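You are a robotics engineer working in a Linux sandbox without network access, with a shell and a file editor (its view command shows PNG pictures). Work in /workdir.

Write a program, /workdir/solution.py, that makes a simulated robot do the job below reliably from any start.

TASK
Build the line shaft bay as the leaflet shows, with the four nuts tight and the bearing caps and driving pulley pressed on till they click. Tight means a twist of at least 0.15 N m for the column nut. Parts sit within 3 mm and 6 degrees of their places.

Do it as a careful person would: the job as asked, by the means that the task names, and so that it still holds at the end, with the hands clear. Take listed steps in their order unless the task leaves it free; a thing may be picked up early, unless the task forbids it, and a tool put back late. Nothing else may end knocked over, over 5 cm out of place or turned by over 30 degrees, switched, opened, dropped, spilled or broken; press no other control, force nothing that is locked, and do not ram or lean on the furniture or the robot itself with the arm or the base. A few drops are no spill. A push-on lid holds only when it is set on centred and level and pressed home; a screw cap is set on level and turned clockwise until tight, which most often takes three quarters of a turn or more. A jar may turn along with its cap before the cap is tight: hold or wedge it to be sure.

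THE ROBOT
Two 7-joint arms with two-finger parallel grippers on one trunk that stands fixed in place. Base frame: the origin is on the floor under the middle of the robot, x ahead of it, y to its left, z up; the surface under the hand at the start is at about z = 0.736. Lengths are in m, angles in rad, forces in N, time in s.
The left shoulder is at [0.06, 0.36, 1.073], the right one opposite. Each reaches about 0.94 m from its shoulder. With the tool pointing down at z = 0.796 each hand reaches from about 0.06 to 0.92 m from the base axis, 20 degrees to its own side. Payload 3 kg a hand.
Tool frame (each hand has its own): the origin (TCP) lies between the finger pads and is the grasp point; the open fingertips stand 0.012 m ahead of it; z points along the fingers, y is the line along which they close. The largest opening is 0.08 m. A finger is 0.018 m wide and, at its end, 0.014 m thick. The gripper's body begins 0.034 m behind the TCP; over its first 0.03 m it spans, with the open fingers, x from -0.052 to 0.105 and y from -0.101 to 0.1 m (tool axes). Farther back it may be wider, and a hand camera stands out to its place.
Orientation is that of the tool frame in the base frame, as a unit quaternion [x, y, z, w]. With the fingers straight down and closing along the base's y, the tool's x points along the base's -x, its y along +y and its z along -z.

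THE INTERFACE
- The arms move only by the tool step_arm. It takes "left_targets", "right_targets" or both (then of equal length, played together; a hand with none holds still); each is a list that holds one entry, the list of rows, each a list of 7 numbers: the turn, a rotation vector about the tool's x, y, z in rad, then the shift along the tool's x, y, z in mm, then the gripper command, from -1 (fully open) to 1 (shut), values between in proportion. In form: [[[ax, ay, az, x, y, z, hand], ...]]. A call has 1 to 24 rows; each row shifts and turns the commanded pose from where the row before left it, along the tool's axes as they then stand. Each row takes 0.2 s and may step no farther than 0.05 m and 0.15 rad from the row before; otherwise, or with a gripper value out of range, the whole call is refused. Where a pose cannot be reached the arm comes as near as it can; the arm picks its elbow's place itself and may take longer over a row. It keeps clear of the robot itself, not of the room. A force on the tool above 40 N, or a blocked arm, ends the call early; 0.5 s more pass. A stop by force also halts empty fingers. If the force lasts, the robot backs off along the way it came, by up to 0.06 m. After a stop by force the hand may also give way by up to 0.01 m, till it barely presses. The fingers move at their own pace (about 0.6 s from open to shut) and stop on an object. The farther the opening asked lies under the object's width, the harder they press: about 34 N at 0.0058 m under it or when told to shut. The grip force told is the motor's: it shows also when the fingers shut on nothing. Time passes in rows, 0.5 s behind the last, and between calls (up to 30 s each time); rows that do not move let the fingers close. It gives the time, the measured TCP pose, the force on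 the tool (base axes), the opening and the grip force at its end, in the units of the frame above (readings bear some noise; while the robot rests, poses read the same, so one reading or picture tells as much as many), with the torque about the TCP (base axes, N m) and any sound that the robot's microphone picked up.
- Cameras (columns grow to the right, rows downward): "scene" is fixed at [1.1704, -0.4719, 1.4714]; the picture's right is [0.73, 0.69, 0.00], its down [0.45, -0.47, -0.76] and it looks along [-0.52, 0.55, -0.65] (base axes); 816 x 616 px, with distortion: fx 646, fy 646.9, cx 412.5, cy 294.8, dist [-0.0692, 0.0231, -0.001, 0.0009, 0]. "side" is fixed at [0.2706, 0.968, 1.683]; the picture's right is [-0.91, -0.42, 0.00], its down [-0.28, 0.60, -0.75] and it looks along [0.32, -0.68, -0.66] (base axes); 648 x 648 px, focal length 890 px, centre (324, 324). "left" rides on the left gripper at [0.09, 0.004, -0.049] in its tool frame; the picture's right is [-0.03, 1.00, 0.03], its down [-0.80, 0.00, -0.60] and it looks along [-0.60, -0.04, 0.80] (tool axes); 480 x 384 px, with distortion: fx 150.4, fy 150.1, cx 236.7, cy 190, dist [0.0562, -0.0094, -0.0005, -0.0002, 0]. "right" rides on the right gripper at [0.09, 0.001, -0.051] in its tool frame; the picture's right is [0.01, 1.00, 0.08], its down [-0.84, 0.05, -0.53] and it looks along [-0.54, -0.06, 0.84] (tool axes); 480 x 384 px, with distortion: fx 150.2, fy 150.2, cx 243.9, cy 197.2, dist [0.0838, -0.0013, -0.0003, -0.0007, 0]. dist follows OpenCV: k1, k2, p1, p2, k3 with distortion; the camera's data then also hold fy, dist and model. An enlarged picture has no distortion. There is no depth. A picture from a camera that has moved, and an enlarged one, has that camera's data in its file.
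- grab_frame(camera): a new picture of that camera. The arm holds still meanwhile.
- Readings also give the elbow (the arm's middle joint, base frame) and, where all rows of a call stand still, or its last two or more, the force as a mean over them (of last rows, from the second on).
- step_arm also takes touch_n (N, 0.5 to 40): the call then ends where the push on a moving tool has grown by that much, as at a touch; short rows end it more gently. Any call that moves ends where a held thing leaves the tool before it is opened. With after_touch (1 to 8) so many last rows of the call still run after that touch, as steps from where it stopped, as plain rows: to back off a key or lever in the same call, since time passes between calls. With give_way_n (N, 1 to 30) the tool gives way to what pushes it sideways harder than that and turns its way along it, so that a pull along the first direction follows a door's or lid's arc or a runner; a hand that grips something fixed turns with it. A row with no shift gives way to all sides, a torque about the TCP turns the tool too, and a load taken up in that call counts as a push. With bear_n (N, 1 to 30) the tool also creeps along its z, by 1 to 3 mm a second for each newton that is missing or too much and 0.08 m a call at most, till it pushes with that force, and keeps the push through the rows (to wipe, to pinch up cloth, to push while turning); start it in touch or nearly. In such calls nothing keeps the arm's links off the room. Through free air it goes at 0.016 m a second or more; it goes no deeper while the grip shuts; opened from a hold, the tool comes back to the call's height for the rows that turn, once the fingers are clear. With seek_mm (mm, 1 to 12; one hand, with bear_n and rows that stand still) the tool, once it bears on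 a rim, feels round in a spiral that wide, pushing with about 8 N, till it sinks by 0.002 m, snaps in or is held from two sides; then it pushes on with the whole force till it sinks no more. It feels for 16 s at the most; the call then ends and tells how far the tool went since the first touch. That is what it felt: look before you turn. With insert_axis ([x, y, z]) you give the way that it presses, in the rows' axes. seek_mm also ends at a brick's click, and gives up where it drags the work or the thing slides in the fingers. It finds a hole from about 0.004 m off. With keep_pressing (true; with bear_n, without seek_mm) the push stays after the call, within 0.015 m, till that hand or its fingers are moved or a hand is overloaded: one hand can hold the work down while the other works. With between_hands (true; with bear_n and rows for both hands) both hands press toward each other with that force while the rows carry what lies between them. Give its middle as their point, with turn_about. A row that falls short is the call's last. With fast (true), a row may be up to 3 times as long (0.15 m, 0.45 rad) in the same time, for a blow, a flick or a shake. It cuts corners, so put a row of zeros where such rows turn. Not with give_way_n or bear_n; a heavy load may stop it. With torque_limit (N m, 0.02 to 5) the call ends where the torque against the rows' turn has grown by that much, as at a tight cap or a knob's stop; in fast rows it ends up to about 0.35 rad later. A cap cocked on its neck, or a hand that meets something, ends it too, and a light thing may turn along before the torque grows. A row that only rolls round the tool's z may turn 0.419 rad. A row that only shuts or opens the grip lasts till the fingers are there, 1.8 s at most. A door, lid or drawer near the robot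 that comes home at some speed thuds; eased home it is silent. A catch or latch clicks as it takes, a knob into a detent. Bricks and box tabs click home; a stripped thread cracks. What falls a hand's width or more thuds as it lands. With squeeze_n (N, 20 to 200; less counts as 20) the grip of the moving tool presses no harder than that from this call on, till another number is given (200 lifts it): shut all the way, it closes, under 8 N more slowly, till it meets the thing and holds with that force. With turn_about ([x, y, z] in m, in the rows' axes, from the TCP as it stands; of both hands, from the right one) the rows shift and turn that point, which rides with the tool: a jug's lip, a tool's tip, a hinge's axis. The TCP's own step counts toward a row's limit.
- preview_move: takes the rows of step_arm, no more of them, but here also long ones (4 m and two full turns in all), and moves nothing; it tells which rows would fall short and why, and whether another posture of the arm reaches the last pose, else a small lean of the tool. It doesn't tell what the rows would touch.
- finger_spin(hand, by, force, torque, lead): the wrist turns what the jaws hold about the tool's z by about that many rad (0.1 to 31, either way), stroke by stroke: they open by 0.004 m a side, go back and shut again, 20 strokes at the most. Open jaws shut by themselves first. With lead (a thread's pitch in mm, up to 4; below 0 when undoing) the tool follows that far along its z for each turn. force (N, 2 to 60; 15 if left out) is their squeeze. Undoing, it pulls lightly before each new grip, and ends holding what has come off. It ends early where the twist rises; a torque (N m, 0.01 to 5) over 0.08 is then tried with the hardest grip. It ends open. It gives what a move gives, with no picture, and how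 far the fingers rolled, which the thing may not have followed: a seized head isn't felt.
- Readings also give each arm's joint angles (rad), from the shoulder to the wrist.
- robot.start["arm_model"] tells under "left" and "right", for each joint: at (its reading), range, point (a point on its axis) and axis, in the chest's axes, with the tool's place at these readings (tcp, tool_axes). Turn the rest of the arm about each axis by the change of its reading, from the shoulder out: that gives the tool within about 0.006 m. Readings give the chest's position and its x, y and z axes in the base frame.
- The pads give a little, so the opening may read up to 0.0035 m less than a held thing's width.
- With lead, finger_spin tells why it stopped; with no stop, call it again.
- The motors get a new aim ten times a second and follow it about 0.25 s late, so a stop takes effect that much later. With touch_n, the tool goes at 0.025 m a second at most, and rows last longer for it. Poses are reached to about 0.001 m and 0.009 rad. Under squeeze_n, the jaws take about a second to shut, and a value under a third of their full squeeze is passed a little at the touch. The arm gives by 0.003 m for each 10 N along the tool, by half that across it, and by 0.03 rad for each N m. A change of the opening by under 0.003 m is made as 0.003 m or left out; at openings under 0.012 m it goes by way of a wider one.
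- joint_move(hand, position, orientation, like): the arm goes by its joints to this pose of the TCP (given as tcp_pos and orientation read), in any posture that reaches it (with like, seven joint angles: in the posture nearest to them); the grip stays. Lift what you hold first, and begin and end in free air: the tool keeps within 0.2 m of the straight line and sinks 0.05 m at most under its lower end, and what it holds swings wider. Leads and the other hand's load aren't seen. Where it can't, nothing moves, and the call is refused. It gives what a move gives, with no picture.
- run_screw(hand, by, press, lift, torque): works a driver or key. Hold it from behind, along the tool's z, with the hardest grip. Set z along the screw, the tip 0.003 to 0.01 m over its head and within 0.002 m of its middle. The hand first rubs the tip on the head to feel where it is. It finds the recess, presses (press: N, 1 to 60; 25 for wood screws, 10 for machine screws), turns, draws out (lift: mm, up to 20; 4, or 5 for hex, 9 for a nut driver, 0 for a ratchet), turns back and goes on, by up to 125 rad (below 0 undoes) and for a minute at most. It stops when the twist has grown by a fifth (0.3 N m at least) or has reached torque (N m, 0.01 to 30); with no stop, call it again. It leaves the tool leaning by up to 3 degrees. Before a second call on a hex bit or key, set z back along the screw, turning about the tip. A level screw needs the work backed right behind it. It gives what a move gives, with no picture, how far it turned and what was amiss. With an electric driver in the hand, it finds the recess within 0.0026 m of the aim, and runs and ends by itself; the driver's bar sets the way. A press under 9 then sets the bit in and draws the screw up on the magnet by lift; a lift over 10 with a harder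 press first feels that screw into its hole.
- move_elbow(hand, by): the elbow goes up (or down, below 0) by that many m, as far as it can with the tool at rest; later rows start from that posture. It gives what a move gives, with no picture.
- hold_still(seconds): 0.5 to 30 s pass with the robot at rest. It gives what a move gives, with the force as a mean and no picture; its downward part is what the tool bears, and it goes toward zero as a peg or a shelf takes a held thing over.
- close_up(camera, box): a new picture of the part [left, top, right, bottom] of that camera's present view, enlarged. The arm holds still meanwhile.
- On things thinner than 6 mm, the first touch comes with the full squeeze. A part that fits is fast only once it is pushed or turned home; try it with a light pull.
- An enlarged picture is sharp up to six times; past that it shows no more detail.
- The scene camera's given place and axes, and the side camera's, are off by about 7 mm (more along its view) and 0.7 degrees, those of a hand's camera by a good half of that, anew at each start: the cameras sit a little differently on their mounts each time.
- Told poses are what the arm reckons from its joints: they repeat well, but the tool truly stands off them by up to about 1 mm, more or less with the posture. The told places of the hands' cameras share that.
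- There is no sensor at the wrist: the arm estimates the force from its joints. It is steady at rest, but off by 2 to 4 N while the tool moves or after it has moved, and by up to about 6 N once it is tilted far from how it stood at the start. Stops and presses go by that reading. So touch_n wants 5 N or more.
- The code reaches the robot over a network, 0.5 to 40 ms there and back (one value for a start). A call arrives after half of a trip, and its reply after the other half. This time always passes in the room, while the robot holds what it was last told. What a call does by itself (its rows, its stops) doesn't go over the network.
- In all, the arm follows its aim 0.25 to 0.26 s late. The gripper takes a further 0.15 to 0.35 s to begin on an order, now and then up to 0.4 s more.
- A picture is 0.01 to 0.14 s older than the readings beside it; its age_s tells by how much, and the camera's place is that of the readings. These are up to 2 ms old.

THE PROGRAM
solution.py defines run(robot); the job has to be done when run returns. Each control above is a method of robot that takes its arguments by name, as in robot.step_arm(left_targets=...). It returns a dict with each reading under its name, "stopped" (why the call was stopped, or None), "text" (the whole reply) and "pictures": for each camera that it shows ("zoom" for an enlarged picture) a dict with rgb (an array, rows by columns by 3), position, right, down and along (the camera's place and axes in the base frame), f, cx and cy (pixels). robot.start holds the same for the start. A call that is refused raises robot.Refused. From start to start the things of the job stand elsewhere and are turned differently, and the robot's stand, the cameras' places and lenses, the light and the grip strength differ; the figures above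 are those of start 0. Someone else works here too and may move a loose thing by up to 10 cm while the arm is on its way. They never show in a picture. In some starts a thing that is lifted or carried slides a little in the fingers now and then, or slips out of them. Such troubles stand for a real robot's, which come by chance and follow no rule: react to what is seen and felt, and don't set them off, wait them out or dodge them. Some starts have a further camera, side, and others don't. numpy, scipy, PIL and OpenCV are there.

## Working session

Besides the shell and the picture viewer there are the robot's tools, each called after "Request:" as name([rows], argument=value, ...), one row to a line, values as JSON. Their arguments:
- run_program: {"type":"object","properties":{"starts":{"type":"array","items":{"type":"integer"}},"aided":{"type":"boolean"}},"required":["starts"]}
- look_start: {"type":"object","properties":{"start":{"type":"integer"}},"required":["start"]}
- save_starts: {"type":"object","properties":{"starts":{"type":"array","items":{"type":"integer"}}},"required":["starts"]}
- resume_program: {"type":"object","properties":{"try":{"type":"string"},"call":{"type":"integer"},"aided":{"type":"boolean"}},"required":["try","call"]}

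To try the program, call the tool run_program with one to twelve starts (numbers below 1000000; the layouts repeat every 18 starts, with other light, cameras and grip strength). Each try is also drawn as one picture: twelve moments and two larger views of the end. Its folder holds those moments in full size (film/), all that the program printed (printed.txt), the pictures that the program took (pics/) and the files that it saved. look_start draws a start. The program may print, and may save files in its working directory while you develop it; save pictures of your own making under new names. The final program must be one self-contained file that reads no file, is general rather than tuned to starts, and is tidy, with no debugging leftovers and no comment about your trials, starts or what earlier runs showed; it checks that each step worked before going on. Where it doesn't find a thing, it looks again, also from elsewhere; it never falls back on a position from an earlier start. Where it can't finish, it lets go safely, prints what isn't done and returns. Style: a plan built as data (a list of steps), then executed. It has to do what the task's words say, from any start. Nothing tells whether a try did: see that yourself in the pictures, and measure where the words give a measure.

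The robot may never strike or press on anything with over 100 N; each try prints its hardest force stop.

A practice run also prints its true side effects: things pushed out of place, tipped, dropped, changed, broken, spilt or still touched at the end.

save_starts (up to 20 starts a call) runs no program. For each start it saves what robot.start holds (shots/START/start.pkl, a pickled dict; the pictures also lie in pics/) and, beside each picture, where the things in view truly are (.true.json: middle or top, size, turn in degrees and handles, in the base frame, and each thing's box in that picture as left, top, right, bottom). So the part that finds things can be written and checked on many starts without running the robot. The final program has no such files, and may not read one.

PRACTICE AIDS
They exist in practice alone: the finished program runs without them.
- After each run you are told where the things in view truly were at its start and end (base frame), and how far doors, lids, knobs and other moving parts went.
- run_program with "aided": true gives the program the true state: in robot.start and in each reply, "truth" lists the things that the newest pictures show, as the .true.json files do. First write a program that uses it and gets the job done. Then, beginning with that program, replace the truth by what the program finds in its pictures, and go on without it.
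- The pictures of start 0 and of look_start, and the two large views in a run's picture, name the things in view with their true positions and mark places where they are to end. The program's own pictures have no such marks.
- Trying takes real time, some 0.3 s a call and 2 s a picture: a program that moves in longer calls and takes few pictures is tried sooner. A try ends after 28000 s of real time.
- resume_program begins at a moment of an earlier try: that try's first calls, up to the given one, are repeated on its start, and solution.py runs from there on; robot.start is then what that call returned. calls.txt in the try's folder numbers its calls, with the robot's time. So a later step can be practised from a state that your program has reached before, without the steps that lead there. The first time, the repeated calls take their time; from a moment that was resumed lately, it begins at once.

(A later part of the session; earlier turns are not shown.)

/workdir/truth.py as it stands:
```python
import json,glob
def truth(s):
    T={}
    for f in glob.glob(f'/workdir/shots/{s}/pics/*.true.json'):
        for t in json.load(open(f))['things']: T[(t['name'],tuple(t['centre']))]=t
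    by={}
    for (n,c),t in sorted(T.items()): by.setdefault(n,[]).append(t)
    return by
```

```bash
cd /workdir && cat src/60_survey.py
```

```text
# ---------------------------------------------------------------- getting about and finding things

# Where the left hand looks from, as x, y and lean; the right one mirrors that.
STANDS = ((640, 130, -20), (640, 430, -20), (820, 280, 5), (560, 280, -20), (800, 40, 10), (540, 60, -20), (560, 540, -20),
          (800, 500, 5), (720, 280, -20), (840, 170, 10), (680, 0, -20), (840, 390, 10))
SURE, LIKELY = 0.55, 0.4    # shares of a shape's edges that have to be met: to find it, and to confirm it
SIGHT = 340.0               # how far from under a camera things are looked for


class Surveyor:
    """Moves the hands through free air and finds out where things are."""

    def __init__(self, robot):
        self.rig = Rig(robot)
        self.arms = self.rig.arms
        self.bench = Bench(self.arms)
        self.last_seen, self.floor_moved, self.visits = None, False, Counter()

    def rest(self, arm):
        """Bring an arm out of the way and into its usual posture."""
        home = hand_pose((620, arm.sign * 560, self.bench.table + 310), 0)
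        if distance(arm.pose, home) > 15:
            self.go(arm, home)
        if arm.contorted and not arm.held:
            arm.straighten()

    def travel(self, arm, goal):
        """Bring a hand to a pose in free air, with the other one out of the way unless it is busy."""
        other = self.arms[arm is self.arms[0]]
        if not other.busy:
            self.rest(other)
        if arm.contorted and not arm.held:
            self.rest(arm)
        self.go(arm, goal)

    def go(self, arm, goal):
        for leg in self.bench.route(arm, goal):
            if len(leg) > 1 or distance(arm.pose, leg[0]) > 1.5 or angle_between(arm.pose, leg[0]) > 1:
                arm.glide(*leg)
                arm.expect(leg[-1], 35)

    def stands(self, near=None):
        """Bring the hands, one after the other, to places from which they look over the table.

        Near the pose of a lost thing, those come first that look that way and have served least for it so far.
        """
        def drawback(stand):
            return distance(poses[stand] @ shift(z=260), shift(z=150) @ near) + 80 * self.visits[stand]

        poses = {(arm, x, y, height): hand_pose((x, arm.sign * y, self.bench.table + height), 0, lean)
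                 for height in (300, 240) for x, y, lean in STANDS for arm in self.arms}
        for stand in poses if near is None else sorted(poses, key=drawback):
            arm = stand[0]
            self.visits[stand] += near is not None
            self.travel(arm, poses[stand])
            if not arm.held and arm.opening != OPEN:
                arm.move(opening=OPEN)
            yield arm

    def hiders(self, thing):
        """The shapes near a thing that may stand in front of it."""
        return [(other.shape, other.pose) for other in self.bench.things(thing)
                if other.kind and distance(other.pose, thing.pose) < 200]

    def survey(self):
        pad_views = [self.calibrate(arm) for arm in self.arms]
        self.find_floor(8)
        for arm, views in zip(self.arms, pad_views):
            self.measure_floor(arm, views)
        self.find_leaflet()
        self.find_parts()

    def calibrate(self, arm):
        """Find the camera's place on the hand from pictures of the finger pads, which are returned."""
        for x, y in itertools.product((640, 740, 560), (330, 630, 480)):
            self.travel(arm, hand_pose((x, arm.sign * y, self.bench.table + 240), 0, -25))
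            views = []
            for opening in (OPEN, 24):
                arm.move(opening=opening)
                views += [arm.look(apply(arm.pose, slab(36, 26, -14, 18, y=side * (opening / 2 + 5)))) for side in SIDES]
            arm.move(opening=OPEN)
            if calibrate_on_pads(arm, views) > 0.7:
                arm.white = table_white(arm.look(), self.bench.table)
                return views
        raise Trouble(f"the {arm.side} camera does not show the finger pads")

    def find_floor(self, doubt):
        """Find the bay floor; the table's height may be off by doubt."""
        bench = self.bench
        for arm in self.stands():
            view = arm.look()
            for point in patches(chart(view, colour_masks(view)["warm"], [bench.table + DECK_Z]), 190, 330):
                guess = level(*point, bench.table, -90)
                close = arm.look(apply(guess, slab(380, 330, 0, 30)))
                poses = [shift(z=z) @ guess @ turn(z=yaw) for yaw in range(-50, 51, 2) for z in {-doubt, 0, doubt}]
                finds = search(DECK, poses, [close], 24, 3)
                floor, met = max((fit(DECK, pose, [close], (4, 4, doubt, 0, 0, 2), reaches=WIDE) for pose in finds),
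                                 key=lambda found: found[1])
                if met > LIKELY:
                    bench.place_floor(floor)
                    self.floor_moved = False
                    return
        raise Trouble("the bay floor is not to be seen")

    def measure_floor(self, arm, pad_views):
        """Look at the floor from three sides, for its exact place and for that of the camera."""
        bench, views = self.bench, []
        for yaw in (-70, 0, 70):
            point = bench.floor[:3, 3] + (-40, 0, 220)
            self.travel(arm, hand_pose(point, 0.6 * arm.outward(point) + yaw))
            views.append(arm.look(apply(bench.floor, FLOOR.corners)))
        floor, met = calibrate(arm, pad_views, views, bench.floor, (8, 6) + WIDE)
        if met < LIKELY:
            raise Trouble("the bay floor could not be measured")
        bench.floor, bench.table = floor, floor[2, 3]

    def find_leaflet(self):
        """The leaflet stands behind the floor, where the hands have to keep clear of it."""
        bench = self.bench
        poses = [bench.floor @ level(-30, 220, 0, yaw) for yaw in range(-44, 45, 2)]
        for aside in (120, 30, 220):
            views = []
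            for arm in self.arms[::-1]:
                self.travel(arm, hand_pose((640, bench.floor[1, 3] + arm.sign * aside, bench.table + 300), 0, 10))
                views.append(arm.look())
            pose, met = max((fit(LEAFLET, find, views, (10, 10, 0, 0, 0, 3), reaches=(8, 6) + FINE)
                             for find in search(LEAFLET, poses, views, 190, 4)), key=lambda found: found[1])
            if met > 0.45:
                bench.fixtures.append(Thing(LEAFLET, pose))
                return

    def find_parts(self):
        """Look from stand after stand till all parts are known."""
        for arm in self.stands(self.last_seen) if self.bench.missing() else ():
            self.scan(arm)
            if not self.bench.missing():
                self.bench.top |= covered([self.bench.cloud()])
                return
        if self.bench.missing():
            raise Trouble(f"a {self.bench.missing()[0].name} is not to be seen")

    def scan(self, arm):
        """Look over the table, and then over the bay floor if a part that was lost is still missing."""
        view, bench = arm.look(), self.bench
        near = np.linalg.norm(CELLS - view.pose[:2, 3], axis=2) < SIGHT
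        bench.top |= chart(view, ~colour_masks(view)["any"], [bench.table]) & near
        self.examine(view, covered([CELLS[bench.surface]]), bench.things(), 0)
        if self.last_seen is not None:
            region = grown(covered([apply(bench.floor, FLOOR.corners)]), 70)
            self.examine(view, region, bench.fixtures + bench.parts, DECK_Z)

    def examine(self, view, region, known, ledge):
        """Look closely at each patch of colour in a region, which has a ledge so high, that no known thing accounts for."""
        masks, unknown, missing = colour_masks(view), ~silhouettes(view, known), set(self.bench.missing())
        table, lost = self.bench.table, self.last_seen is not None
        for colour, heights, shortest, longest in PATCHES + (FALLEN_PATCHES if lost else ()):
            kinds, heights = [kind for kind in KINDS.values() if kind.colour == colour], np.add(heights, table + ledge / 2)
            postures = [(kind, lie, shift(z=table) @ pose) for kind in kinds for lie in kind.lies
                        for pose in lie.postures(kind.shape, ledge) if lost or pose is kind.lies[0].pose]
            cells = chart(view, masks[colour], heights) & chart(view, unknown, heights[:1])
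            for point in patches(cells & region, shortest, longest):
                if np.linalg.norm(point - view.pose[:2, 3]) < SIGHT and set(kinds) & missing:
                    self.identify(view.arm, [Thing(kind.shape, shift(*point) @ pose, kind, lie) for kind, lie, pose in postures])

    def identify(self, arm, guesses):
        """Add to the bench whichever of the guessed parts fits best, if it fits well and better than its rivals."""
        bench, lost = self.bench, self.last_seen is not None
        foot = shift(*guesses[0].middle[:2], bench.table)
        corners = apply(inverse(foot), np.vstack([part.surround(0) for part in guesses]))
        radius = np.linalg.norm(corners[:, :2], axis=1).max()
        span, step = 10 + radius / (3 if lost else 6), 1.2 + radius / 80
        view = arm.look(apply(foot, rod(2 * (radius + span), 0, corners[:, 2].max())))
        for part in guesses:
            pose, met = best_fit(part.shape, part.turnings(180, 2 * step), [view], span, part.doubt(3, 0.5, 5),
                                 self.hiders(part), step)
            sunk = max(0, bench.table - lowest(part.shape, pose))
            part.pose, part.met = shift(z=sunk) @ pose, met - 0.015 * sunk
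        part = max(guesses, key=lambda guess: guess.met - 0.03 * guess.propped)
        if not view.inside(view.pixels(part.cloud), -10).all():
            return
        rivals = [thing for thing in bench.things() if thing.shape not in (part.lie.holder, DECK) and thing.overlaps(part)
                  and not (lost and thing.kind and thing.kind.colour != part.kind.colour)]
        if part.kind not in bench.missing() + [rival.kind for rival in rivals]:
            rivals.append(min((other for other in bench.parts if other.kind is part.kind), key=lambda other: other.met))
        if part.met > max([SURE] + [rival.met + 0.05 for rival in rivals]):
            bench.parts = [other for other in bench.parts if other not in rivals] + [part]
            if part.lie.holder and part.lie.holder not in [fixture.shape for fixture in bench.fixtures]:
                bench.fixtures.append(Thing(part.lie.holder, part.pose))
```

```bash
cd /workdir && cat src/70_skills.py src/80_plan.py
```

```text
# ---------------------------------------------------------------- handling the parts

THREAD = 2250.0  # a little over the turn that takes a nut down its stud
TIGHT = 0.17     # a little over the twist, in N m, that it has to bear


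class Builder(Surveyor):
    """Takes parts, puts them in their seats and makes them fast."""

    # seeing closely

    def sight(self, arm, part, views, span):
        """Add a picture of a loose part to the views and correct its pose; a part that has gone is forgotten."""
        views.append(arm.look(part.surround(span + 4)))
        pose, met = best_fit(part.shape, part.turnings(12 if len(views) == 1 else 0, 1.5), views, span,
                             part.doubt(2, 1, 3), self.hiders(part))
        if met < LIKELY:
            self.forget(part)
            raise Trouble(f"the {part.kind.name} is not where it was")
        part.pose, part.met = pose, 1.0

    def forget(self, part):
        self.bench.parts.remove(part)
        self.last_seen = part.pose

    def sight_held(self, arm):
        """Measure how the held part sits in the fingers; returns whether it was made out there."""
        part = arm.held
        arm.settle()
        part.pose = arm.pose @ arm.grasp
        views = [arm.look(part.surround(8))]
        if np.ptp(part.shape.corners, axis=0).max() > 80:
            views += [arm.look(apply(part.pose @ shift(*joint), slab(50, 50, -22, 22))) for joint in part.kind.joints]
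        pose, met = fit(part.shape, part.pose, views, (0.7, 0.3, 0.5, 0.3, 0.7, 0.4), reaches=(2,) + FINE, axes=arm.pose)
        if met < 0.65:
            pitches = [arm.pose @ turn(y=pitch) @ arm.grasp for pitch in np.arange(-30, 31, 1.5)]
            for find in search(part.shape, pitches, views, 12, plane=arm.pose[:3, [0, 2]].T):
                slid = fit(part.shape, find, views, (2, 0.3, 2, 0.5, 3, 0.8), reaches=(2,) + FINE, axes=arm.pose)
                if slid[1] > met + 0.08:
                    pose, met = slid
        if met > 0.25:
            arm.grasp = inverse(arm.pose) @ pose
        return met > LIKELY

    def sight_floor(self, arm):
        """Follow the floor if it has shifted a little."""
        bench = self.bench
        view, hiders = arm.look(apply(bench.floor, slab(270, 196, 10, 30))), self.hiders(Thing(DECK, bench.floor))
        floor, met = fit(DECK, bench.floor, [view], (3, 3, 0, 0, 0, 1.5), hiders, WIDE)
        if met > SURE and np.abs(apply(floor, FLOOR.corners) - apply(bench.floor, FLOOR.corners)).max() > 2.5:
            bench.place_floor(floor)

    def sight_seat(self, arm, kind, seat, views):
        """Add pictures of the places where a part is to sit; returns the floor's pose as they tell it."""
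        floor, joints, seat = self.bench.floor, apply(seat, kind.joints), shift(*seat[:3, 3])
        views += [arm.look(apply(floor, joint + slab(52, 52, -18, 18))) for joint in joints]
        supports = [thing for thing in self.bench.things()
                    if thing.seat is not None and thing.shape in kind.on and room_round(thing.shape, thing.seat, joints) < 25]

        def placer(camera, thing, own):
            return lambda x: (camera, floor @ seat @ nudge(x) @ inverse(seat) @ thing.seat @ nudge(x[own:]))

        sights = [Sight(view, thing.shape, placer(view.pose, thing, 6 * number), self.hiders(thing))
                  for view in views for number, thing in enumerate(supports, 1)]
        play = (0.6, 0.6, 0, 0, 0, 3) if len(supports) > 1 else (0,) * 6
        x, met, _ = max((adjust(sights, (2, 2, 1, 0, 0, 1) + play * len(supports), (3, 2) + FINE, first)
                         for first in RESTARTS), key=lambda found: found[1])
        if met < 0.3:
            self.floor_moved = True
            raise Trouble(f"the seat of the {kind.name} is not to be seen")
        floor = floor @ seat @ nudge(x) @ inverse(seat)
        if kind.shape is NUT:
            column = shift(*seat[:2, 3], DECK_Z)
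            return fit(STUD, floor @ column, views, (1, 1, 0.5, 0, 0, 0))[0] @ inverse(column)
        return floor

    def inspect(self, arm, part, floor):
        """Check that a part which was let go sits in its seat; if not, it counts as loose again."""
        pose, stand, joints = floor @ part.seat, arm.pose, part.kind.joints
        for aside in (0, 30, -30):
            if aside:
                self.go(arm, shift(z=25) @ stand @ shift(y=aside))
            views = [arm.look(apply(pose @ shift(*joint), slab(52, 52, -10, 30))) for joint in joints]
            found, met = fit(part.shape, pose, views, (0.5, 0.5, 3, 1, 1, 1), self.hiders(part), (4, 3, 2) + FINE)
            proud = (apply(found, joints) - apply(pose, joints))[:, 2].max()
            if met > LIKELY and proud < 3:
                return
        if met < LIKELY:
            self.forget(part)
            raise Trouble(f"the {part.kind.name} is not in its seat")
        part.pose, part.seat = found, None
        raise Trouble(f"the {part.kind.name} stands {proud:.1f} mm proud of its seat")

    def locate(self, part, views):
        """The pose of a seated part as the views show it."""
        poses = [part.pose @ shift(*first) for first in (*RESTARTS, *np.outer((-6, -4, 4), part.kind.axis))]
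        pose, met = max((fit(part.shape, pose, views, (2, 2, 2, 0, 0, 0), self.hiders(part), (3, 2) + FINE) for pose in poses),
                        key=lambda found: found[1])
        if met < 0.3:
            self.floor_moved = True
            raise Trouble(f"the {part.kind.name} is not to be seen in its seat")
        return pose

    # taking and setting down

    def reach(self, way):
        """Bring the open fingers round a part, by two looks at it."""
        arm, part, grip, views = way.arm, way.part, way.grip, []
        part.pose = way.start
        swing = self.bench.askance(arm, shift(z=45) @ lifted(part.pose @ grip.entry, 35), part.middle)
        self.travel(arm, swing[0])
        arm.move(opening=way.opening)
        self.sight(arm, part, views, 9)
        arm.glide(*swing, arm.drawn_in(lifted(part.pose @ grip.entry, 35)))
        self.sight(arm, part, views, 3)
        arm.arrive(part.pose @ grip.entry)

    def take(self, way):
        self.reach(way)
        self.grasp(way)

    def grasp(self, way, out=UP):
        """Shut the fingers on a part and draw it out of its place."""
        arm, part, grip = way.arm, way.part, way.grip
        arm.move(opening=SHUT)
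        arm.width, arm.span = grip.width, grip.span
        if grip.makeshift:
            arm.width, part.pose = max(arm.gap + 1, 6), arm.pose @ inverse(grip.pose)
        if not arm.grips_part:
            self.forget(part)
            raise Trouble(f"the fingers missed the {part.kind.name}")
        arm.held, arm.errand = part, (part.pose if out is UP else way.goal, way.goal)
        arm.grasp = inverse(arm.pose) @ part.pose
        arm.grasp[1, 3] = inverse(grip.pose)[1, 3]
        arm.glide(shift(*25 * out) @ arm.pose, step=10)
        if not self.sight_held(arm) and not grip.makeshift:
            raise Trouble(f"the {part.kind.name} sits askew in the fingers")

    def release(self, arm, pose, seat=None):
        part, arm.held = arm.held, None
        part.pose, part.seat = pose, seat
        arm.move(opening=arm.span + 7)
        arm.glide(arm.drawn_in(lifted(arm.pose, 45)), step=15)
        return part

    def lower(self, arm, spot):
        """Carry the held part to a spot, till it touches what is under it."""
        self.travel(arm, shift(z=25) @ spot @ inverse(arm.grasp))
        self.sight_held(arm)
        rest = spot @ inverse(arm.grasp)
        arm.glide(shift(z=15) @ rest, shift(z=5) @ rest, step=10)
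        arm.expect(rest, 10)
        arm.move(shift(z=-1) @ rest, step=2, touch_n=6)

    def set_down(self, arm, spot):
        self.lower(arm, spot)
        self.release(arm, spot)

    def relay(self, way):
        """Move a part to another place on the table; it is looked for anew there if it may have settled otherwise."""
        part = way.part
        self.take(way)
        self.set_down(way.arm, way.goal)
        part.lie = part.stand
        if way.grip.makeshift or part.fallen:
            self.forget(part)
            self.find_parts()

    def fetch(self, kind, seat, arms):
        """Get a part into a hand that reaches the seat with it; returns the arm and the seat as the part will lie."""
        for _ in range(8):
            way, direct = self.bench.choose(kind, seat, arms)
            if direct:
                self.take(way)
                self.rig.sounds.clear()
                return way.arm, inverse(self.bench.floor) @ way.goal
            if not way:
                break
            self.relay(way)
        for part in self.bench.loose(kind):
            self.forget(part)
        raise Trouble(f"no hand can bring a {kind.name} to its place")

    # the steps of the plan

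    def make_room(self):
        """Move the parts aside that lie too close to where the frames will stand."""
        for way in itertools.islice(iter(self.bench.precaution, None), len(self.bench.parts)):
            self.relay(way)

    def line_up(self, arm, kind, seat):
        """Bring the held part just over its seat; returns the floor's pose as this hand sees it there."""
        views, goal = [], self.bench.floor @ seat
        swing = self.bench.askance(arm, shift(z=kind.depth + 50) @ goal @ inverse(arm.grasp) @ shift(y=20), goal[:3, 3])
        self.travel(arm, swing[0])
        self.sight_floor(arm)
        floor = self.sight_seat(arm, kind, seat, views)
        arm.glide(*swing, arm.drawn_in(shift(z=kind.depth + 10) @ floor @ seat @ inverse(arm.grasp)), step=20)
        self.sight_held(arm)
        floor = self.sight_seat(arm, kind, seat, views)
        arm.arrive(shift(z=kind.depth + 2) @ floor @ seat @ inverse(arm.grasp))
        return floor

    def place(self, kind, seat):
        """Lower a part into its seat and push it home; returns the part."""
        arm, seat = self.fetch(kind, seat, self.arms)
        for pushes in ([{}], [{}, {"seek_mm": 2}], [{}, {"seek_mm": 3}]):
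            floor = self.line_up(arm, kind, seat)
            home = floor @ seat @ inverse(arm.grasp)
            arm.move(shift(z=-0.5) @ home, step=3, touch_n=7)
            for options in pushes:
                arm.bear_down(kind.push, **options)
                if arm.pose[2, 3] < home[2, 3] + 2:
                    part = self.release(arm, self.bench.floor @ seat, seat)
                    if not self.rig.clicked:
                        self.inspect(arm, part, floor)
                    return part
            arm.glide(arm.drawn_in(shift(z=kind.depth + 5) @ home), step=5)
        raise Trouble(f"the {kind.name} does not go into its seat")

    def screw_on(self, kind, seat):
        """Set a nut on its stud and turn it, stroke by stroke, till it bears the twist that is asked for."""
        nut, opening = self.bench.seated(kind, seat) or self.place(kind, shift(z=6) @ seat), 33
        axis = shift(*(self.bench.floor @ seat)[:3, 3])
        arm, stroke = self.bench.stroke(nut, axis, opening)
        aside = stroke[:min(len(stroke) // 2, 12) + 1:3]
        self.travel(arm, shift(z=50) @ axis @ aside[-1])
        arm.move(opening=opening)
        view = arm.look(nut.surround(8))
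        arm.glide(*(arm.drawn_in(shift(z=25) @ axis @ pose) for pose in aside[::-1]))
        axis[:2, 3] = self.locate(nut, [view, arm.look(nut.surround(8))])[:2, 3]
        arm.arrive(axis @ stroke[0])
        stroke, arm.width = [axis @ pose for pose in stroke], 24
        swing, poses = NOTCH * (len(stroke) - 1), stroke[:-1:3] + stroke[-1:]
        for turned_by in np.arange(swing, THREAD + 900, swing):
            arm.glide(*(shift(z=-0.8) @ pose for pose in poses), opening=SHUT)
            if not arm.grips_part:
                self.forget(nut)
                raise Trouble("the nut is not on its stud")
            arm.glide(*poses[::-1], opening=opening)
            if turned_by > THREAD and self.try_twist(arm, stroke[:5], opening) > TIGHT:
                arm.glide(arm.drawn_in(shift(z=30) @ arm.pose), step=15)
                nut.pose, nut.seat = self.bench.floor @ seat, seat
                if self.locate(nut, [arm.look(nut.surround(8))])[2, 3] < nut.pose[2, 3] + 3:
                    return
                break
        raise Trouble("the nut is not tight on the girder")

    @staticmethod
    def try_twist(arm, poses, opening):
        """The twist that a nut bears without turning, from a short try at each of the poses."""
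        twists = []
        for pose, onward in zip(poses, poses[1:]):
            arm.glide(pose)
            arm.glide(*(blend(pose, onward, share) for share in np.arange(0, 0.5, 0.07)), opening=SHUT)
            loaded = arm.twist
            arm.move(opening=opening)
            twists.append(loaded - arm.twist)
        arm.glide(*poses[-2::-1])
        return np.mean(sorted(twists)[-2:])

    def snap_on(self, kind, seat):
        """Set a cap on its bearing and push it down with the shut fingertips till it clicks."""
        cap = self.bench.seated(kind, seat) or self.place(kind, shift(z=1) @ seat)
        top = shift(*apply(cap.pose, (0, 0, cap.shape.high[2])))
        poses = [top @ hand_pose((0, 0, 0), yaw, lean) @ shift(z=-12) for yaw in AROUND for lean in (0, 10, 20)]
        arm, pose = self.bench.best_pose(poses, SHUT, self.arms, cap)
        self.travel(arm, shift(z=30) @ pose)
        pose = self.locate(cap, [arm.look(cap.surround(8))]) @ inverse(cap.pose) @ pose
        arm.move(opening=SHUT)
        arm.arrive(shift(z=3) @ pose)
        for force in (20, 28, 36):
            arm.bear_down(force)
            if self.rig.clicked:
                break
        arm.glide(arm.drawn_in(shift(z=30) @ pose), step=15)
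        if not self.rig.clicked:
            raise Trouble("the cap did not click")

    def sight_end(self, arm, part, end, pose):
        """Look at a part at an end of the shaft, from above and from beside a pose in the end's frame.

        The end's x points along the shaft. Returns its pose as this hand sees it.
        """
        floor, region = self.bench.floor, apply(self.bench.floor @ end, slab(60, 60, -22, 22))
        self.travel(arm, floor @ shift(z=80) @ end @ shift(-25) @ pose)
        view = arm.look(region)
        arm.glide(arm.drawn_in(floor @ shift(0, -70, 35) @ end @ shift(-30) @ pose), step=20)
        return self.locate(part, [view, arm.look(region)]) @ inverse(part.pose) @ floor @ end

    def touch_end(self, arm, part, end, opening, leans):
        """Put the side of the fingertips against a part at an end of the shaft, and keep them there."""
        place = self.bench.floor @ end
        poses = [place @ turn(x=roll) @ hand_pose((0, 0, 0), 0, lean) @ shift(9, 0, -9) for roll in ROLLS for lean in leans]
        pose = inverse(place) @ self.bench.best_pose(poses, opening, [arm], part)[1]
        place = self.sight_end(arm, part, end, pose)
        arm.glide(place @ shift(-25, 0, 20) @ pose, place @ shift(-8) @ pose, step=15, opening=opening)
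        arm.arrive(place @ shift(-0.5) @ pose)
        arm.busy = True

    def back_shaft(self):
        """Hold the left hand behind the shaft's left end, if it is not there yet."""
        if not self.arms[0].busy:
            self.touch_end(self.arms[0], self.bench.shaft, SHAFT_SEAT @ shift(SHAFT.low[0]), SHUT, (0, 15, 30))

    def squeeze(self, force):
        """Press both hands towards each other along the shaft, up to a force or a click, and ease off again."""
        axis = self.bench.floor[:3, 0]
        for _ in range(30):
            if self.rig.clicked or self.rig.pinch(axis) > force:
                break
            self.rig.close_in(0.8 * axis)
        for _ in range(2):
            self.rig.close_in(-0.45 * max(0, self.rig.pinch(axis)) * axis)

    def slide_on(self, arm, seat):
        """Slide the held pulley onto the shaft's end; returns the pulley."""
        end, axis = level(*seat[:3, 3], 180), self.bench.floor[:3, 0]
        floor = self.sight_end(arm, self.bench.shaft, end, inverse(end) @ seat @ inverse(arm.grasp)) @ inverse(end)
        arm.busy = True
        self.back_shaft()
        self.sight_held(arm)
        home = floor @ seat @ inverse(arm.grasp)
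        arm.glide(shift(*axis * 26) @ home, step=15)
        arm.arrive(shift(*axis * 21) @ home)
        arm.move(shift(*-axis) @ home, step=3, touch_n=7)
        self.squeeze(12)
        if (arm.pose - home)[:3, 3] @ axis > 8:
            arm.glide(shift(*axis * 26) @ home, step=5)
            raise Trouble("the pulley does not go onto the shaft")
        return self.release(arm, self.bench.floor @ seat, seat)

    def push_home(self, arm, pulley):
        """Push the pulley's hub with the fingertips and draw both hands back; returns whether it has clicked."""
        if not self.rig.clicked:
            self.back_shaft()
            self.touch_end(arm, pulley, shift(11) @ level(*pulley.seat[:3, 3], 180), 12, (20, 30))
            self.squeeze(28)
        self.rig.close_in(-6 * self.bench.floor[:3, 0])
        for either in self.arms:
            either.busy = False
        return self.rig.clicked

    def turn_round(self, arm, pulley):
        """Draw the pulley off the shaft, stand it on the table and take it from the other side before it can roll."""
        way, poses = self.bench.half_turn(pulley, arm)
        self.reach(way)
        pulley.seat, pulley.lie = None, PULLEY_LIES[1]
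        self.grasp(way, self.bench.floor[:3, 0])
        self.lower(arm, way.goal)
        pulley.pose, arm.held = way.goal @ turn(z=180), None
        arm.move(None, None, None, opening=arm.span + 3)
        arm.glide(*poses, opening=OPEN)
        self.grasp(way)

    def press_on(self, kind, seat):
        """Put the pulley on and press it till it clicks. Its faces look alike, but it clicks only one way round."""
        arm, pulley = self.arms[1], self.bench.seated(kind, seat)
        if not pulley:
            pulley = self.slide_on(arm, shift(-25) @ self.fetch(kind, shift(25) @ seat, [arm])[1])
        if not self.push_home(arm, pulley):
            seat = pulley.seat
            self.turn_round(arm, pulley)
            if not self.push_home(arm, self.slide_on(arm, seat)):
                raise Trouble("the pulley did not click")

    # after a trouble

    def let_go(self):
        """Lift the hands off the work and put back what they hold."""
        for arm in self.arms:
            if arm.held and not arm.grips_part:
                part, arm.held = arm.held, None
                part.pose = arm.pose @ arm.grasp
                if distance(part.pose, arm.errand[1]) < part.kind.depth + 3:
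                    part.pose = arm.errand[1]
                else:
                    self.forget(part)
            if arm.pose[2, 3] < self.bench.table + 220:
                above = shift(z=40) @ arm.pose if arm.held else lifted(arm.pose, 40)
                arm.move(arm.drawn_in(above), step=10, opening=None if arm.held else arm.gap + 8)
            arm.busy = False
        for arm in self.arms:
            if arm.held:
                self.set_down(arm, arm.errand[0])

    def recover(self):
        """Get ready for another attempt: empty the hands and look for what is missing."""
        self.let_go()
        if self.floor_moved:
            self.find_floor(0)
        if self.bench.parts:
            self.find_parts()

    def withdraw(self):
        self.let_go()
        for arm in sorted(self.arms, key=lambda arm: -arm.pose[2, 3]):
            self.rest(arm)


# ---------------------------------------------------------------- the plan

FRAMES = {"left": -FRAME_X, "right": FRAME_X}
CORNERS = {f"{row} {side}": (x, y) for row, y in (("far", STUD_Y), ("near", -STUD_Y)) for side, x in FRAMES.items()}

# Each step: its name, what is done, and to which kind of part at which seat in the floor's frame.
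PLAN = [
    ("finding the parts", Builder.survey),
    ("making room", Builder.make_room),
    *[(f"{name} column", Builder.place, KINDS["column"], shift(x, y, DECK_Z)) for name, (x, y) in CORNERS.items()],
    *[(f"{name} girder", Builder.place, KINDS["girder"], shift(x, 0, CAPITAL_Z)) for name, x in FRAMES.items()],
    *[(f"{name} nut", Builder.screw_on, KINDS["nut"], shift(x, y, GIRDER_TOP_Z)) for name, (x, y) in CORNERS.items()],
    *[(f"{name} bearing", Builder.place, KINDS["bearing"], shift(x, 0, GIRDER_TOP_Z)) for name, x in FRAMES.items()],
    ("line shaft", Builder.place, KINDS["shaft"], SHAFT_SEAT),
    *[(f"{name} cap", Builder.snap_on, KINDS["cap"], shift(x, 0, CHEEK_Z)) for name, x in FRAMES.items()],
    ("driving pulley", Builder.press_on, KINDS["pulley"], SHAFT_SEAT @ shift(PULLEY_X)),
]
ATTEMPTS = 7


def attempt(name, action, recover):
    """Try an action till it works, a few times at the most; returns whether it did."""
    for number in range(ATTEMPTS):
        try:
            if number:
                recover()
            action()
            return True
        except Trouble as trouble:
            print(f"{name}: {trouble}")
    return False


def execute(builder, plan):
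    """Work through the plan as far as it goes; returns the names of the steps that are left."""
    for index, (name, action, *arguments) in enumerate(plan):
        if not attempt(name, lambda: action(builder, *arguments), builder.recover):
            return [step[0] for step in plan[index:]]
    return []


def run(robot):
    builder = Builder(robot)
    left = execute(builder, PLAN)
    attempt("clearing the hands", builder.withdraw, builder.let_go)
    print(f"Not done: {', '.join(left)}." if left else "The line shaft bay is built.")
```

```bash
cd /workdir && cat solution.py | head -80; cat dev.py | head -120; ls runs/047_start108 runs/047_start108/film | head -40
```

```text
import sys
sys.path.insert(0,'/workdir')
from dev import *
CH={'girder':.6,'column':.2};LASTSTEP=8;MAXD=4;FORCE=0
def run(robot):
    rng=np.random.default_rng(start_no());go=Surveyor.go;st=dict(n=0,fresh=False);gr=Builder.grasp
    def grasp(self,way,*a):
        gr(self,way,*a);st['fresh']=not way.part.fallen
    def go_(self,arm,goal):
        if arm.held and st['fresh']:
            st['fresh']=False
            if st['n']<MAXD and rng.random()<CH.get(arm.held.kind.name,0):
                st['n']+=1;st['force']=FORCE;legs=self.bench.route(arm,goal);path=legs[0]+legs[1]
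                k=1 if rng.random()<.4 else rng.integers(1,len(path)//2+2)
                arm.glide(*path[:k]);log('  DROP',arm.held.kind.name,arm.pose[:3,3].round())
                arm.move(opening=arm.gap+10)
        go(self,arm,goal)
    Surveyor.go=go_;Builder.grasp=grasp
    main.ATTEMPTS=9
    rt=Bench.right;pn=Bench.pinches
    def right(self,part):
        if st.pop('force',0):
            P=[g for g in pn(self,part) if rng.random()<.02];Bench.pinches=lambda s,p:P
            try: w=next(self.makeshifts(part),None)
            finally: Bench.pinches=pn
            if w: log('   forced',p6(inverse(w.grip.pose)@w.grip.entry),w.grip.pose[:3,3]);return w
        return rt(self,part)
    Bench.right=right
    fp=Surveyor.find_parts
    def find_parts(self):
        try: fp(self)
        except Trouble as e:
            if 'not to be seen' in str(e): raise RuntimeError(str(e))
            raise
    Surveyor.find_parts=find_parts
    B=run_plan(robot,0,LASTSTEP);save(B,'end')
"""Development hooks: logging, overlay pictures, truth in place of the survey."""
import sys,os,pickle,time,inspect
sys.path.insert(0,'/workdir')
import main
from main import *
from truth import truth
np.set_printoptions(precision=2,suppress=True,linewidth=200)
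LOG=open('log.txt','w');N=[0,0];T0=time.time()
def log(*a): print(*a,file=LOG,flush=True)
def start_no(): return int(os.getcwd().split('start')[-1].split('_')[0])
def p6(T): return np.r_[T[:3,3],Rotation.from_matrix(T[:3,:3]).as_rotvec(degrees=True)]
def who(n=2):
    out=[];f=sys._getframe(n)
    while f and len(out)<3:
        nm=f.f_code.co_name
        if nm[0]!='<' and nm not in('best_fit','fit','move','glide','settle','w','bear_down','close_in','attempt','execute','run_plan','run','_run_code','_run_module_code','run_path','main'): out.append(nm)
        f=f.f_back
    return '<'.join(out)
_call=Rig.call
def call(self,control,**kw):
    r=_call(self,control,**kw);N[0]+=1
    sd=kw.get('hand') or kw.get('camera') or ('left' if 'left_targets' in kw else 'right' if 'right_targets' in kw else getattr(self,'last','right'))
    self.last=sd
    if control=='close_up':
        import json
        os.makedirs('raw',exist_ok=True);pc=r['pictures']['zoom'];cv2.imwrite(f'raw/{N[0]}.jpg',pc['rgb'][...,::-1],[1,96])
        json.dump({k:np.asarray(v).tolist() for k,v in pc.items() if k!='rgb'},open(f'raw/{N[0]}.json','w'))
    if control not in('close_up','grab_frame'):
        a=self.arms[sd=='right'];e=0
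        ex={k:v for k,v in kw.items() if 'targets' not in k and k not in('seconds','insert_axis')}
        lines=[l for l in r['text'].splitlines() if not l.startswith(('left_','right_','t:','chest')) and 'joints allow' not in l and 'stops so far' not in l]
        if 'left_targets' in kw and 'right_targets' in kw: lines.append(f"R p{self.arms[1].pose[:3,3].round(1)} F{self.arms[1].force.round(1)} g{self.arms[1].gap:.1f}")
        if who().startswith('go'): lines.insert(0,'J'+str(np.round(a.reading('joint angles'),1)))
        log(f"#{N[0]} t{r['t']:.0f} {control[:4]} {sd[0]} {who()} {ex or ''} p{a.pose[:3,3].round(1)} F{a.force.round(1)} M{a.twist:.2f} g{a.gap:.1f}/{a.reading('gripper_force'):.0f}", ' | '.join(lines)[:300])
    return r
Rig.call=call
_adjust=main.adjust
def shape_name(sh): return next((k for k,v in vars(main).items() if v is sh),'PAD')
LAST=[None,0]
def adjust_(sights,spread,reaches,*more):
    x,met,l=_adjust(sights,spread,reaches,*more)
    key=(N[0],who().split('<')[0],sights[-1].shape if sights else None)
    if key==LAST[0] and key[1] in('sight_seat','locate','sight') and met<LAST[1]: return x,met,l
    LAST[:]=key,met
    if not DRAW[0] or (who().startswith('identify') and met<.45): return x,met,l
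    N[1]+=1;os.makedirs('ov',exist_ok=True);ims=[]
    ims={}
    for s in sights:
        v=s.view;cam,pose=s.place(x)
        if id(v) not in ims: ims[id(v)]=(255*(np.clip(v.rgb,0,255)/255)**.8).astype(np.uint8)
        _,px,_,_=v.edges(s.shape,v.pose@inverse(cam)@pose,s.others,s.of_hand)
        for q in px.round().astype(int): ims[id(v)][q[1],q[0]]=(0,255,0) if s.shape is not COLUMN else (255,0,255)
    cv2.imwrite(f'ov/{N[1]:03d}.jpg',np.hstack(list(ims.values())[-4:])[...,::-1],[1,92])
    log(f"   fit{N[1]} @{N[0]} {who()} {shape_name(sights[-1].shape)} met {met:.2f} len {l:.0f} x {x}")
    return x,met,l
DRAW=[True]
main.adjust=adjust_
def save(B,tag):
    st=dict(n=N[0],floor=B.bench.floor,table=B.bench.table,top=B.bench.top,sounds=B.rig.sounds,
        parts=[(p.kind.name,p.pose,p.seat,p.kind.lies.index(p.lie)) for p in B.bench.parts],fix=[(shape_name(p.shape),p.pose) for p in B.bench.fixtures],
        arms=[dict(camera_error=a.camera_error,white=a.white,opening=a.opening,width=a.width,grasp=a.grasp,mount=a.mount,lens=a.lens,posture=a.posture,shoulder=a.shoulder,held=B.bench.parts.index(a.held) if a.held else None) for a in B.arms])
    os.makedirs('/workdir/states',exist_ok=True)
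    pickle.dump(st,open(f'/workdir/states/{start_no()}_{tag}.pkl','wb'));log('== saved',tag,'call',N[0],'real',round(time.time()-T0))
def restore(robot,tag):
    st=pickle.load(open(f'/workdir/states/{start_no()}_{tag}.pkl','rb'));N[0]=st['n']
    s0=pickle.load(open('/workdir/shots/0/start.pkl','rb'))
    class R:
        start={**s0,**robot.start,'pictures':s0['pictures']}
        def __getattr__(s,k): return getattr(robot,k)
    B=Builder(R());b=B.bench;b.floor,b.table,b.top,B.rig.sounds=st['floor'],st['table'],st['top'],st['sounds']
    b.parts=[Thing(KINDS[k].shape,p,KINDS[k],KINDS[k].lies[sum(l)],s) for k,p,s,*l in st['parts']];b.fixtures=[Thing(getattr(main,k),p) for k,p in st['fix']]
    for a,d in zip(B.arms,st['arms']):
        vars(a).update(d);a.held=None if d['held'] is None else b.parts[d['held']]
    return B
def run_plan(robot,first=0,last=99):
    import traceback
    B=restore(robot,str(first)) if first else Builder(robot)
    def pr(*a): log('!!',*a);print(N[0],*a)
    main.print=pr
    try:
        for k,step in list(enumerate(PLAN))[first:last]:
            if k: save(B,str(k))
            log('=====',k,step[0])
            if execute(B,[step]): pr('FAILED',k);break
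        attempt('clear',B.withdraw,B.let_go)
    except RuntimeError as e: pr("FAILED",e)
    except Exception: pr(traceback.format_exc())
    print('calls',N[0],'real',round(time.time()-T0));log('END')
    return B
def lie_no(p): return p.kind.lies.index(p.lie) if p.lie in p.kind.lies else -1
_identify=Surveyor.identify
def identify(self,arm,guesses):
    n=len(self.bench.parts);mets=[];bf=main.best_fit
    def w(*a,**k):
        r=bf(*a,**k);mets.append(r[1]);return r
    main.best_fit=w
    try: _identify(self,arm,guesses)
    finally: main.best_fit=bf
    log('   ID',guesses[0].middle[:2].round(),' '.join(f'{g.kind.name[:3]}{lie_no(g)}:{m:.2f}' for g,m in zip(guesses,mets)),'ADDED' if len(self.bench.parts)>n else '')
Surveyor.identify=identify
_take=Builder.reach
def take(self,way,*a):
    p=way.part;f=lambda T:f'{T[:3,3].round()} yaw{hand_yaw(T):.0f} tilt{tilt_of(T@DOWN):.0f} roll{way.arm.roll(T):.0f} bend{way.arm.bends(T).round()} slack{way.arm.slack(T):.0f}'
    log('  TAKE',p.kind.name,lie_no(p),way.arm.side,f'w{way.grip.width:.0f} cost{way.cost:.0f}{" PINCH"*way.grip.makeshift}',f(way.start@way.grip.entry),'->',f(way.goal@way.grip.pose))
    _take(self,way,*a)
Builder.reach=take
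def topple(B,p,rng,axes=np.eye(4),tip=68,holds=None):
    b=B.bench;K=p.kind;old=p.lie
    p.lie=fallen(K.shape,axes,tip,holds)
    spots=b.all_spots(p,p.lie.tipped);rng.shuffle(spots)
    w=next(w for i in range(0,len(spots),5) if (w:=b.transfer(p,p.pose,p.lie,spots[i:i+5],B.arms)))
    B.relay(w);return b.parts[-1]
runs/047_start108:
calls.txt
film
film.png
log.txt
ov
pics
printed.txt
raw
solution.py

runs/047_start108/film:
00_0s.png
01_34s.png
02_61s.png
03_100s.png
04_140s.png
05_179s.png
06_258s.png
07_320s.png
08_452s.png
09_635s.png
10_705s.png
11_782s.png
```

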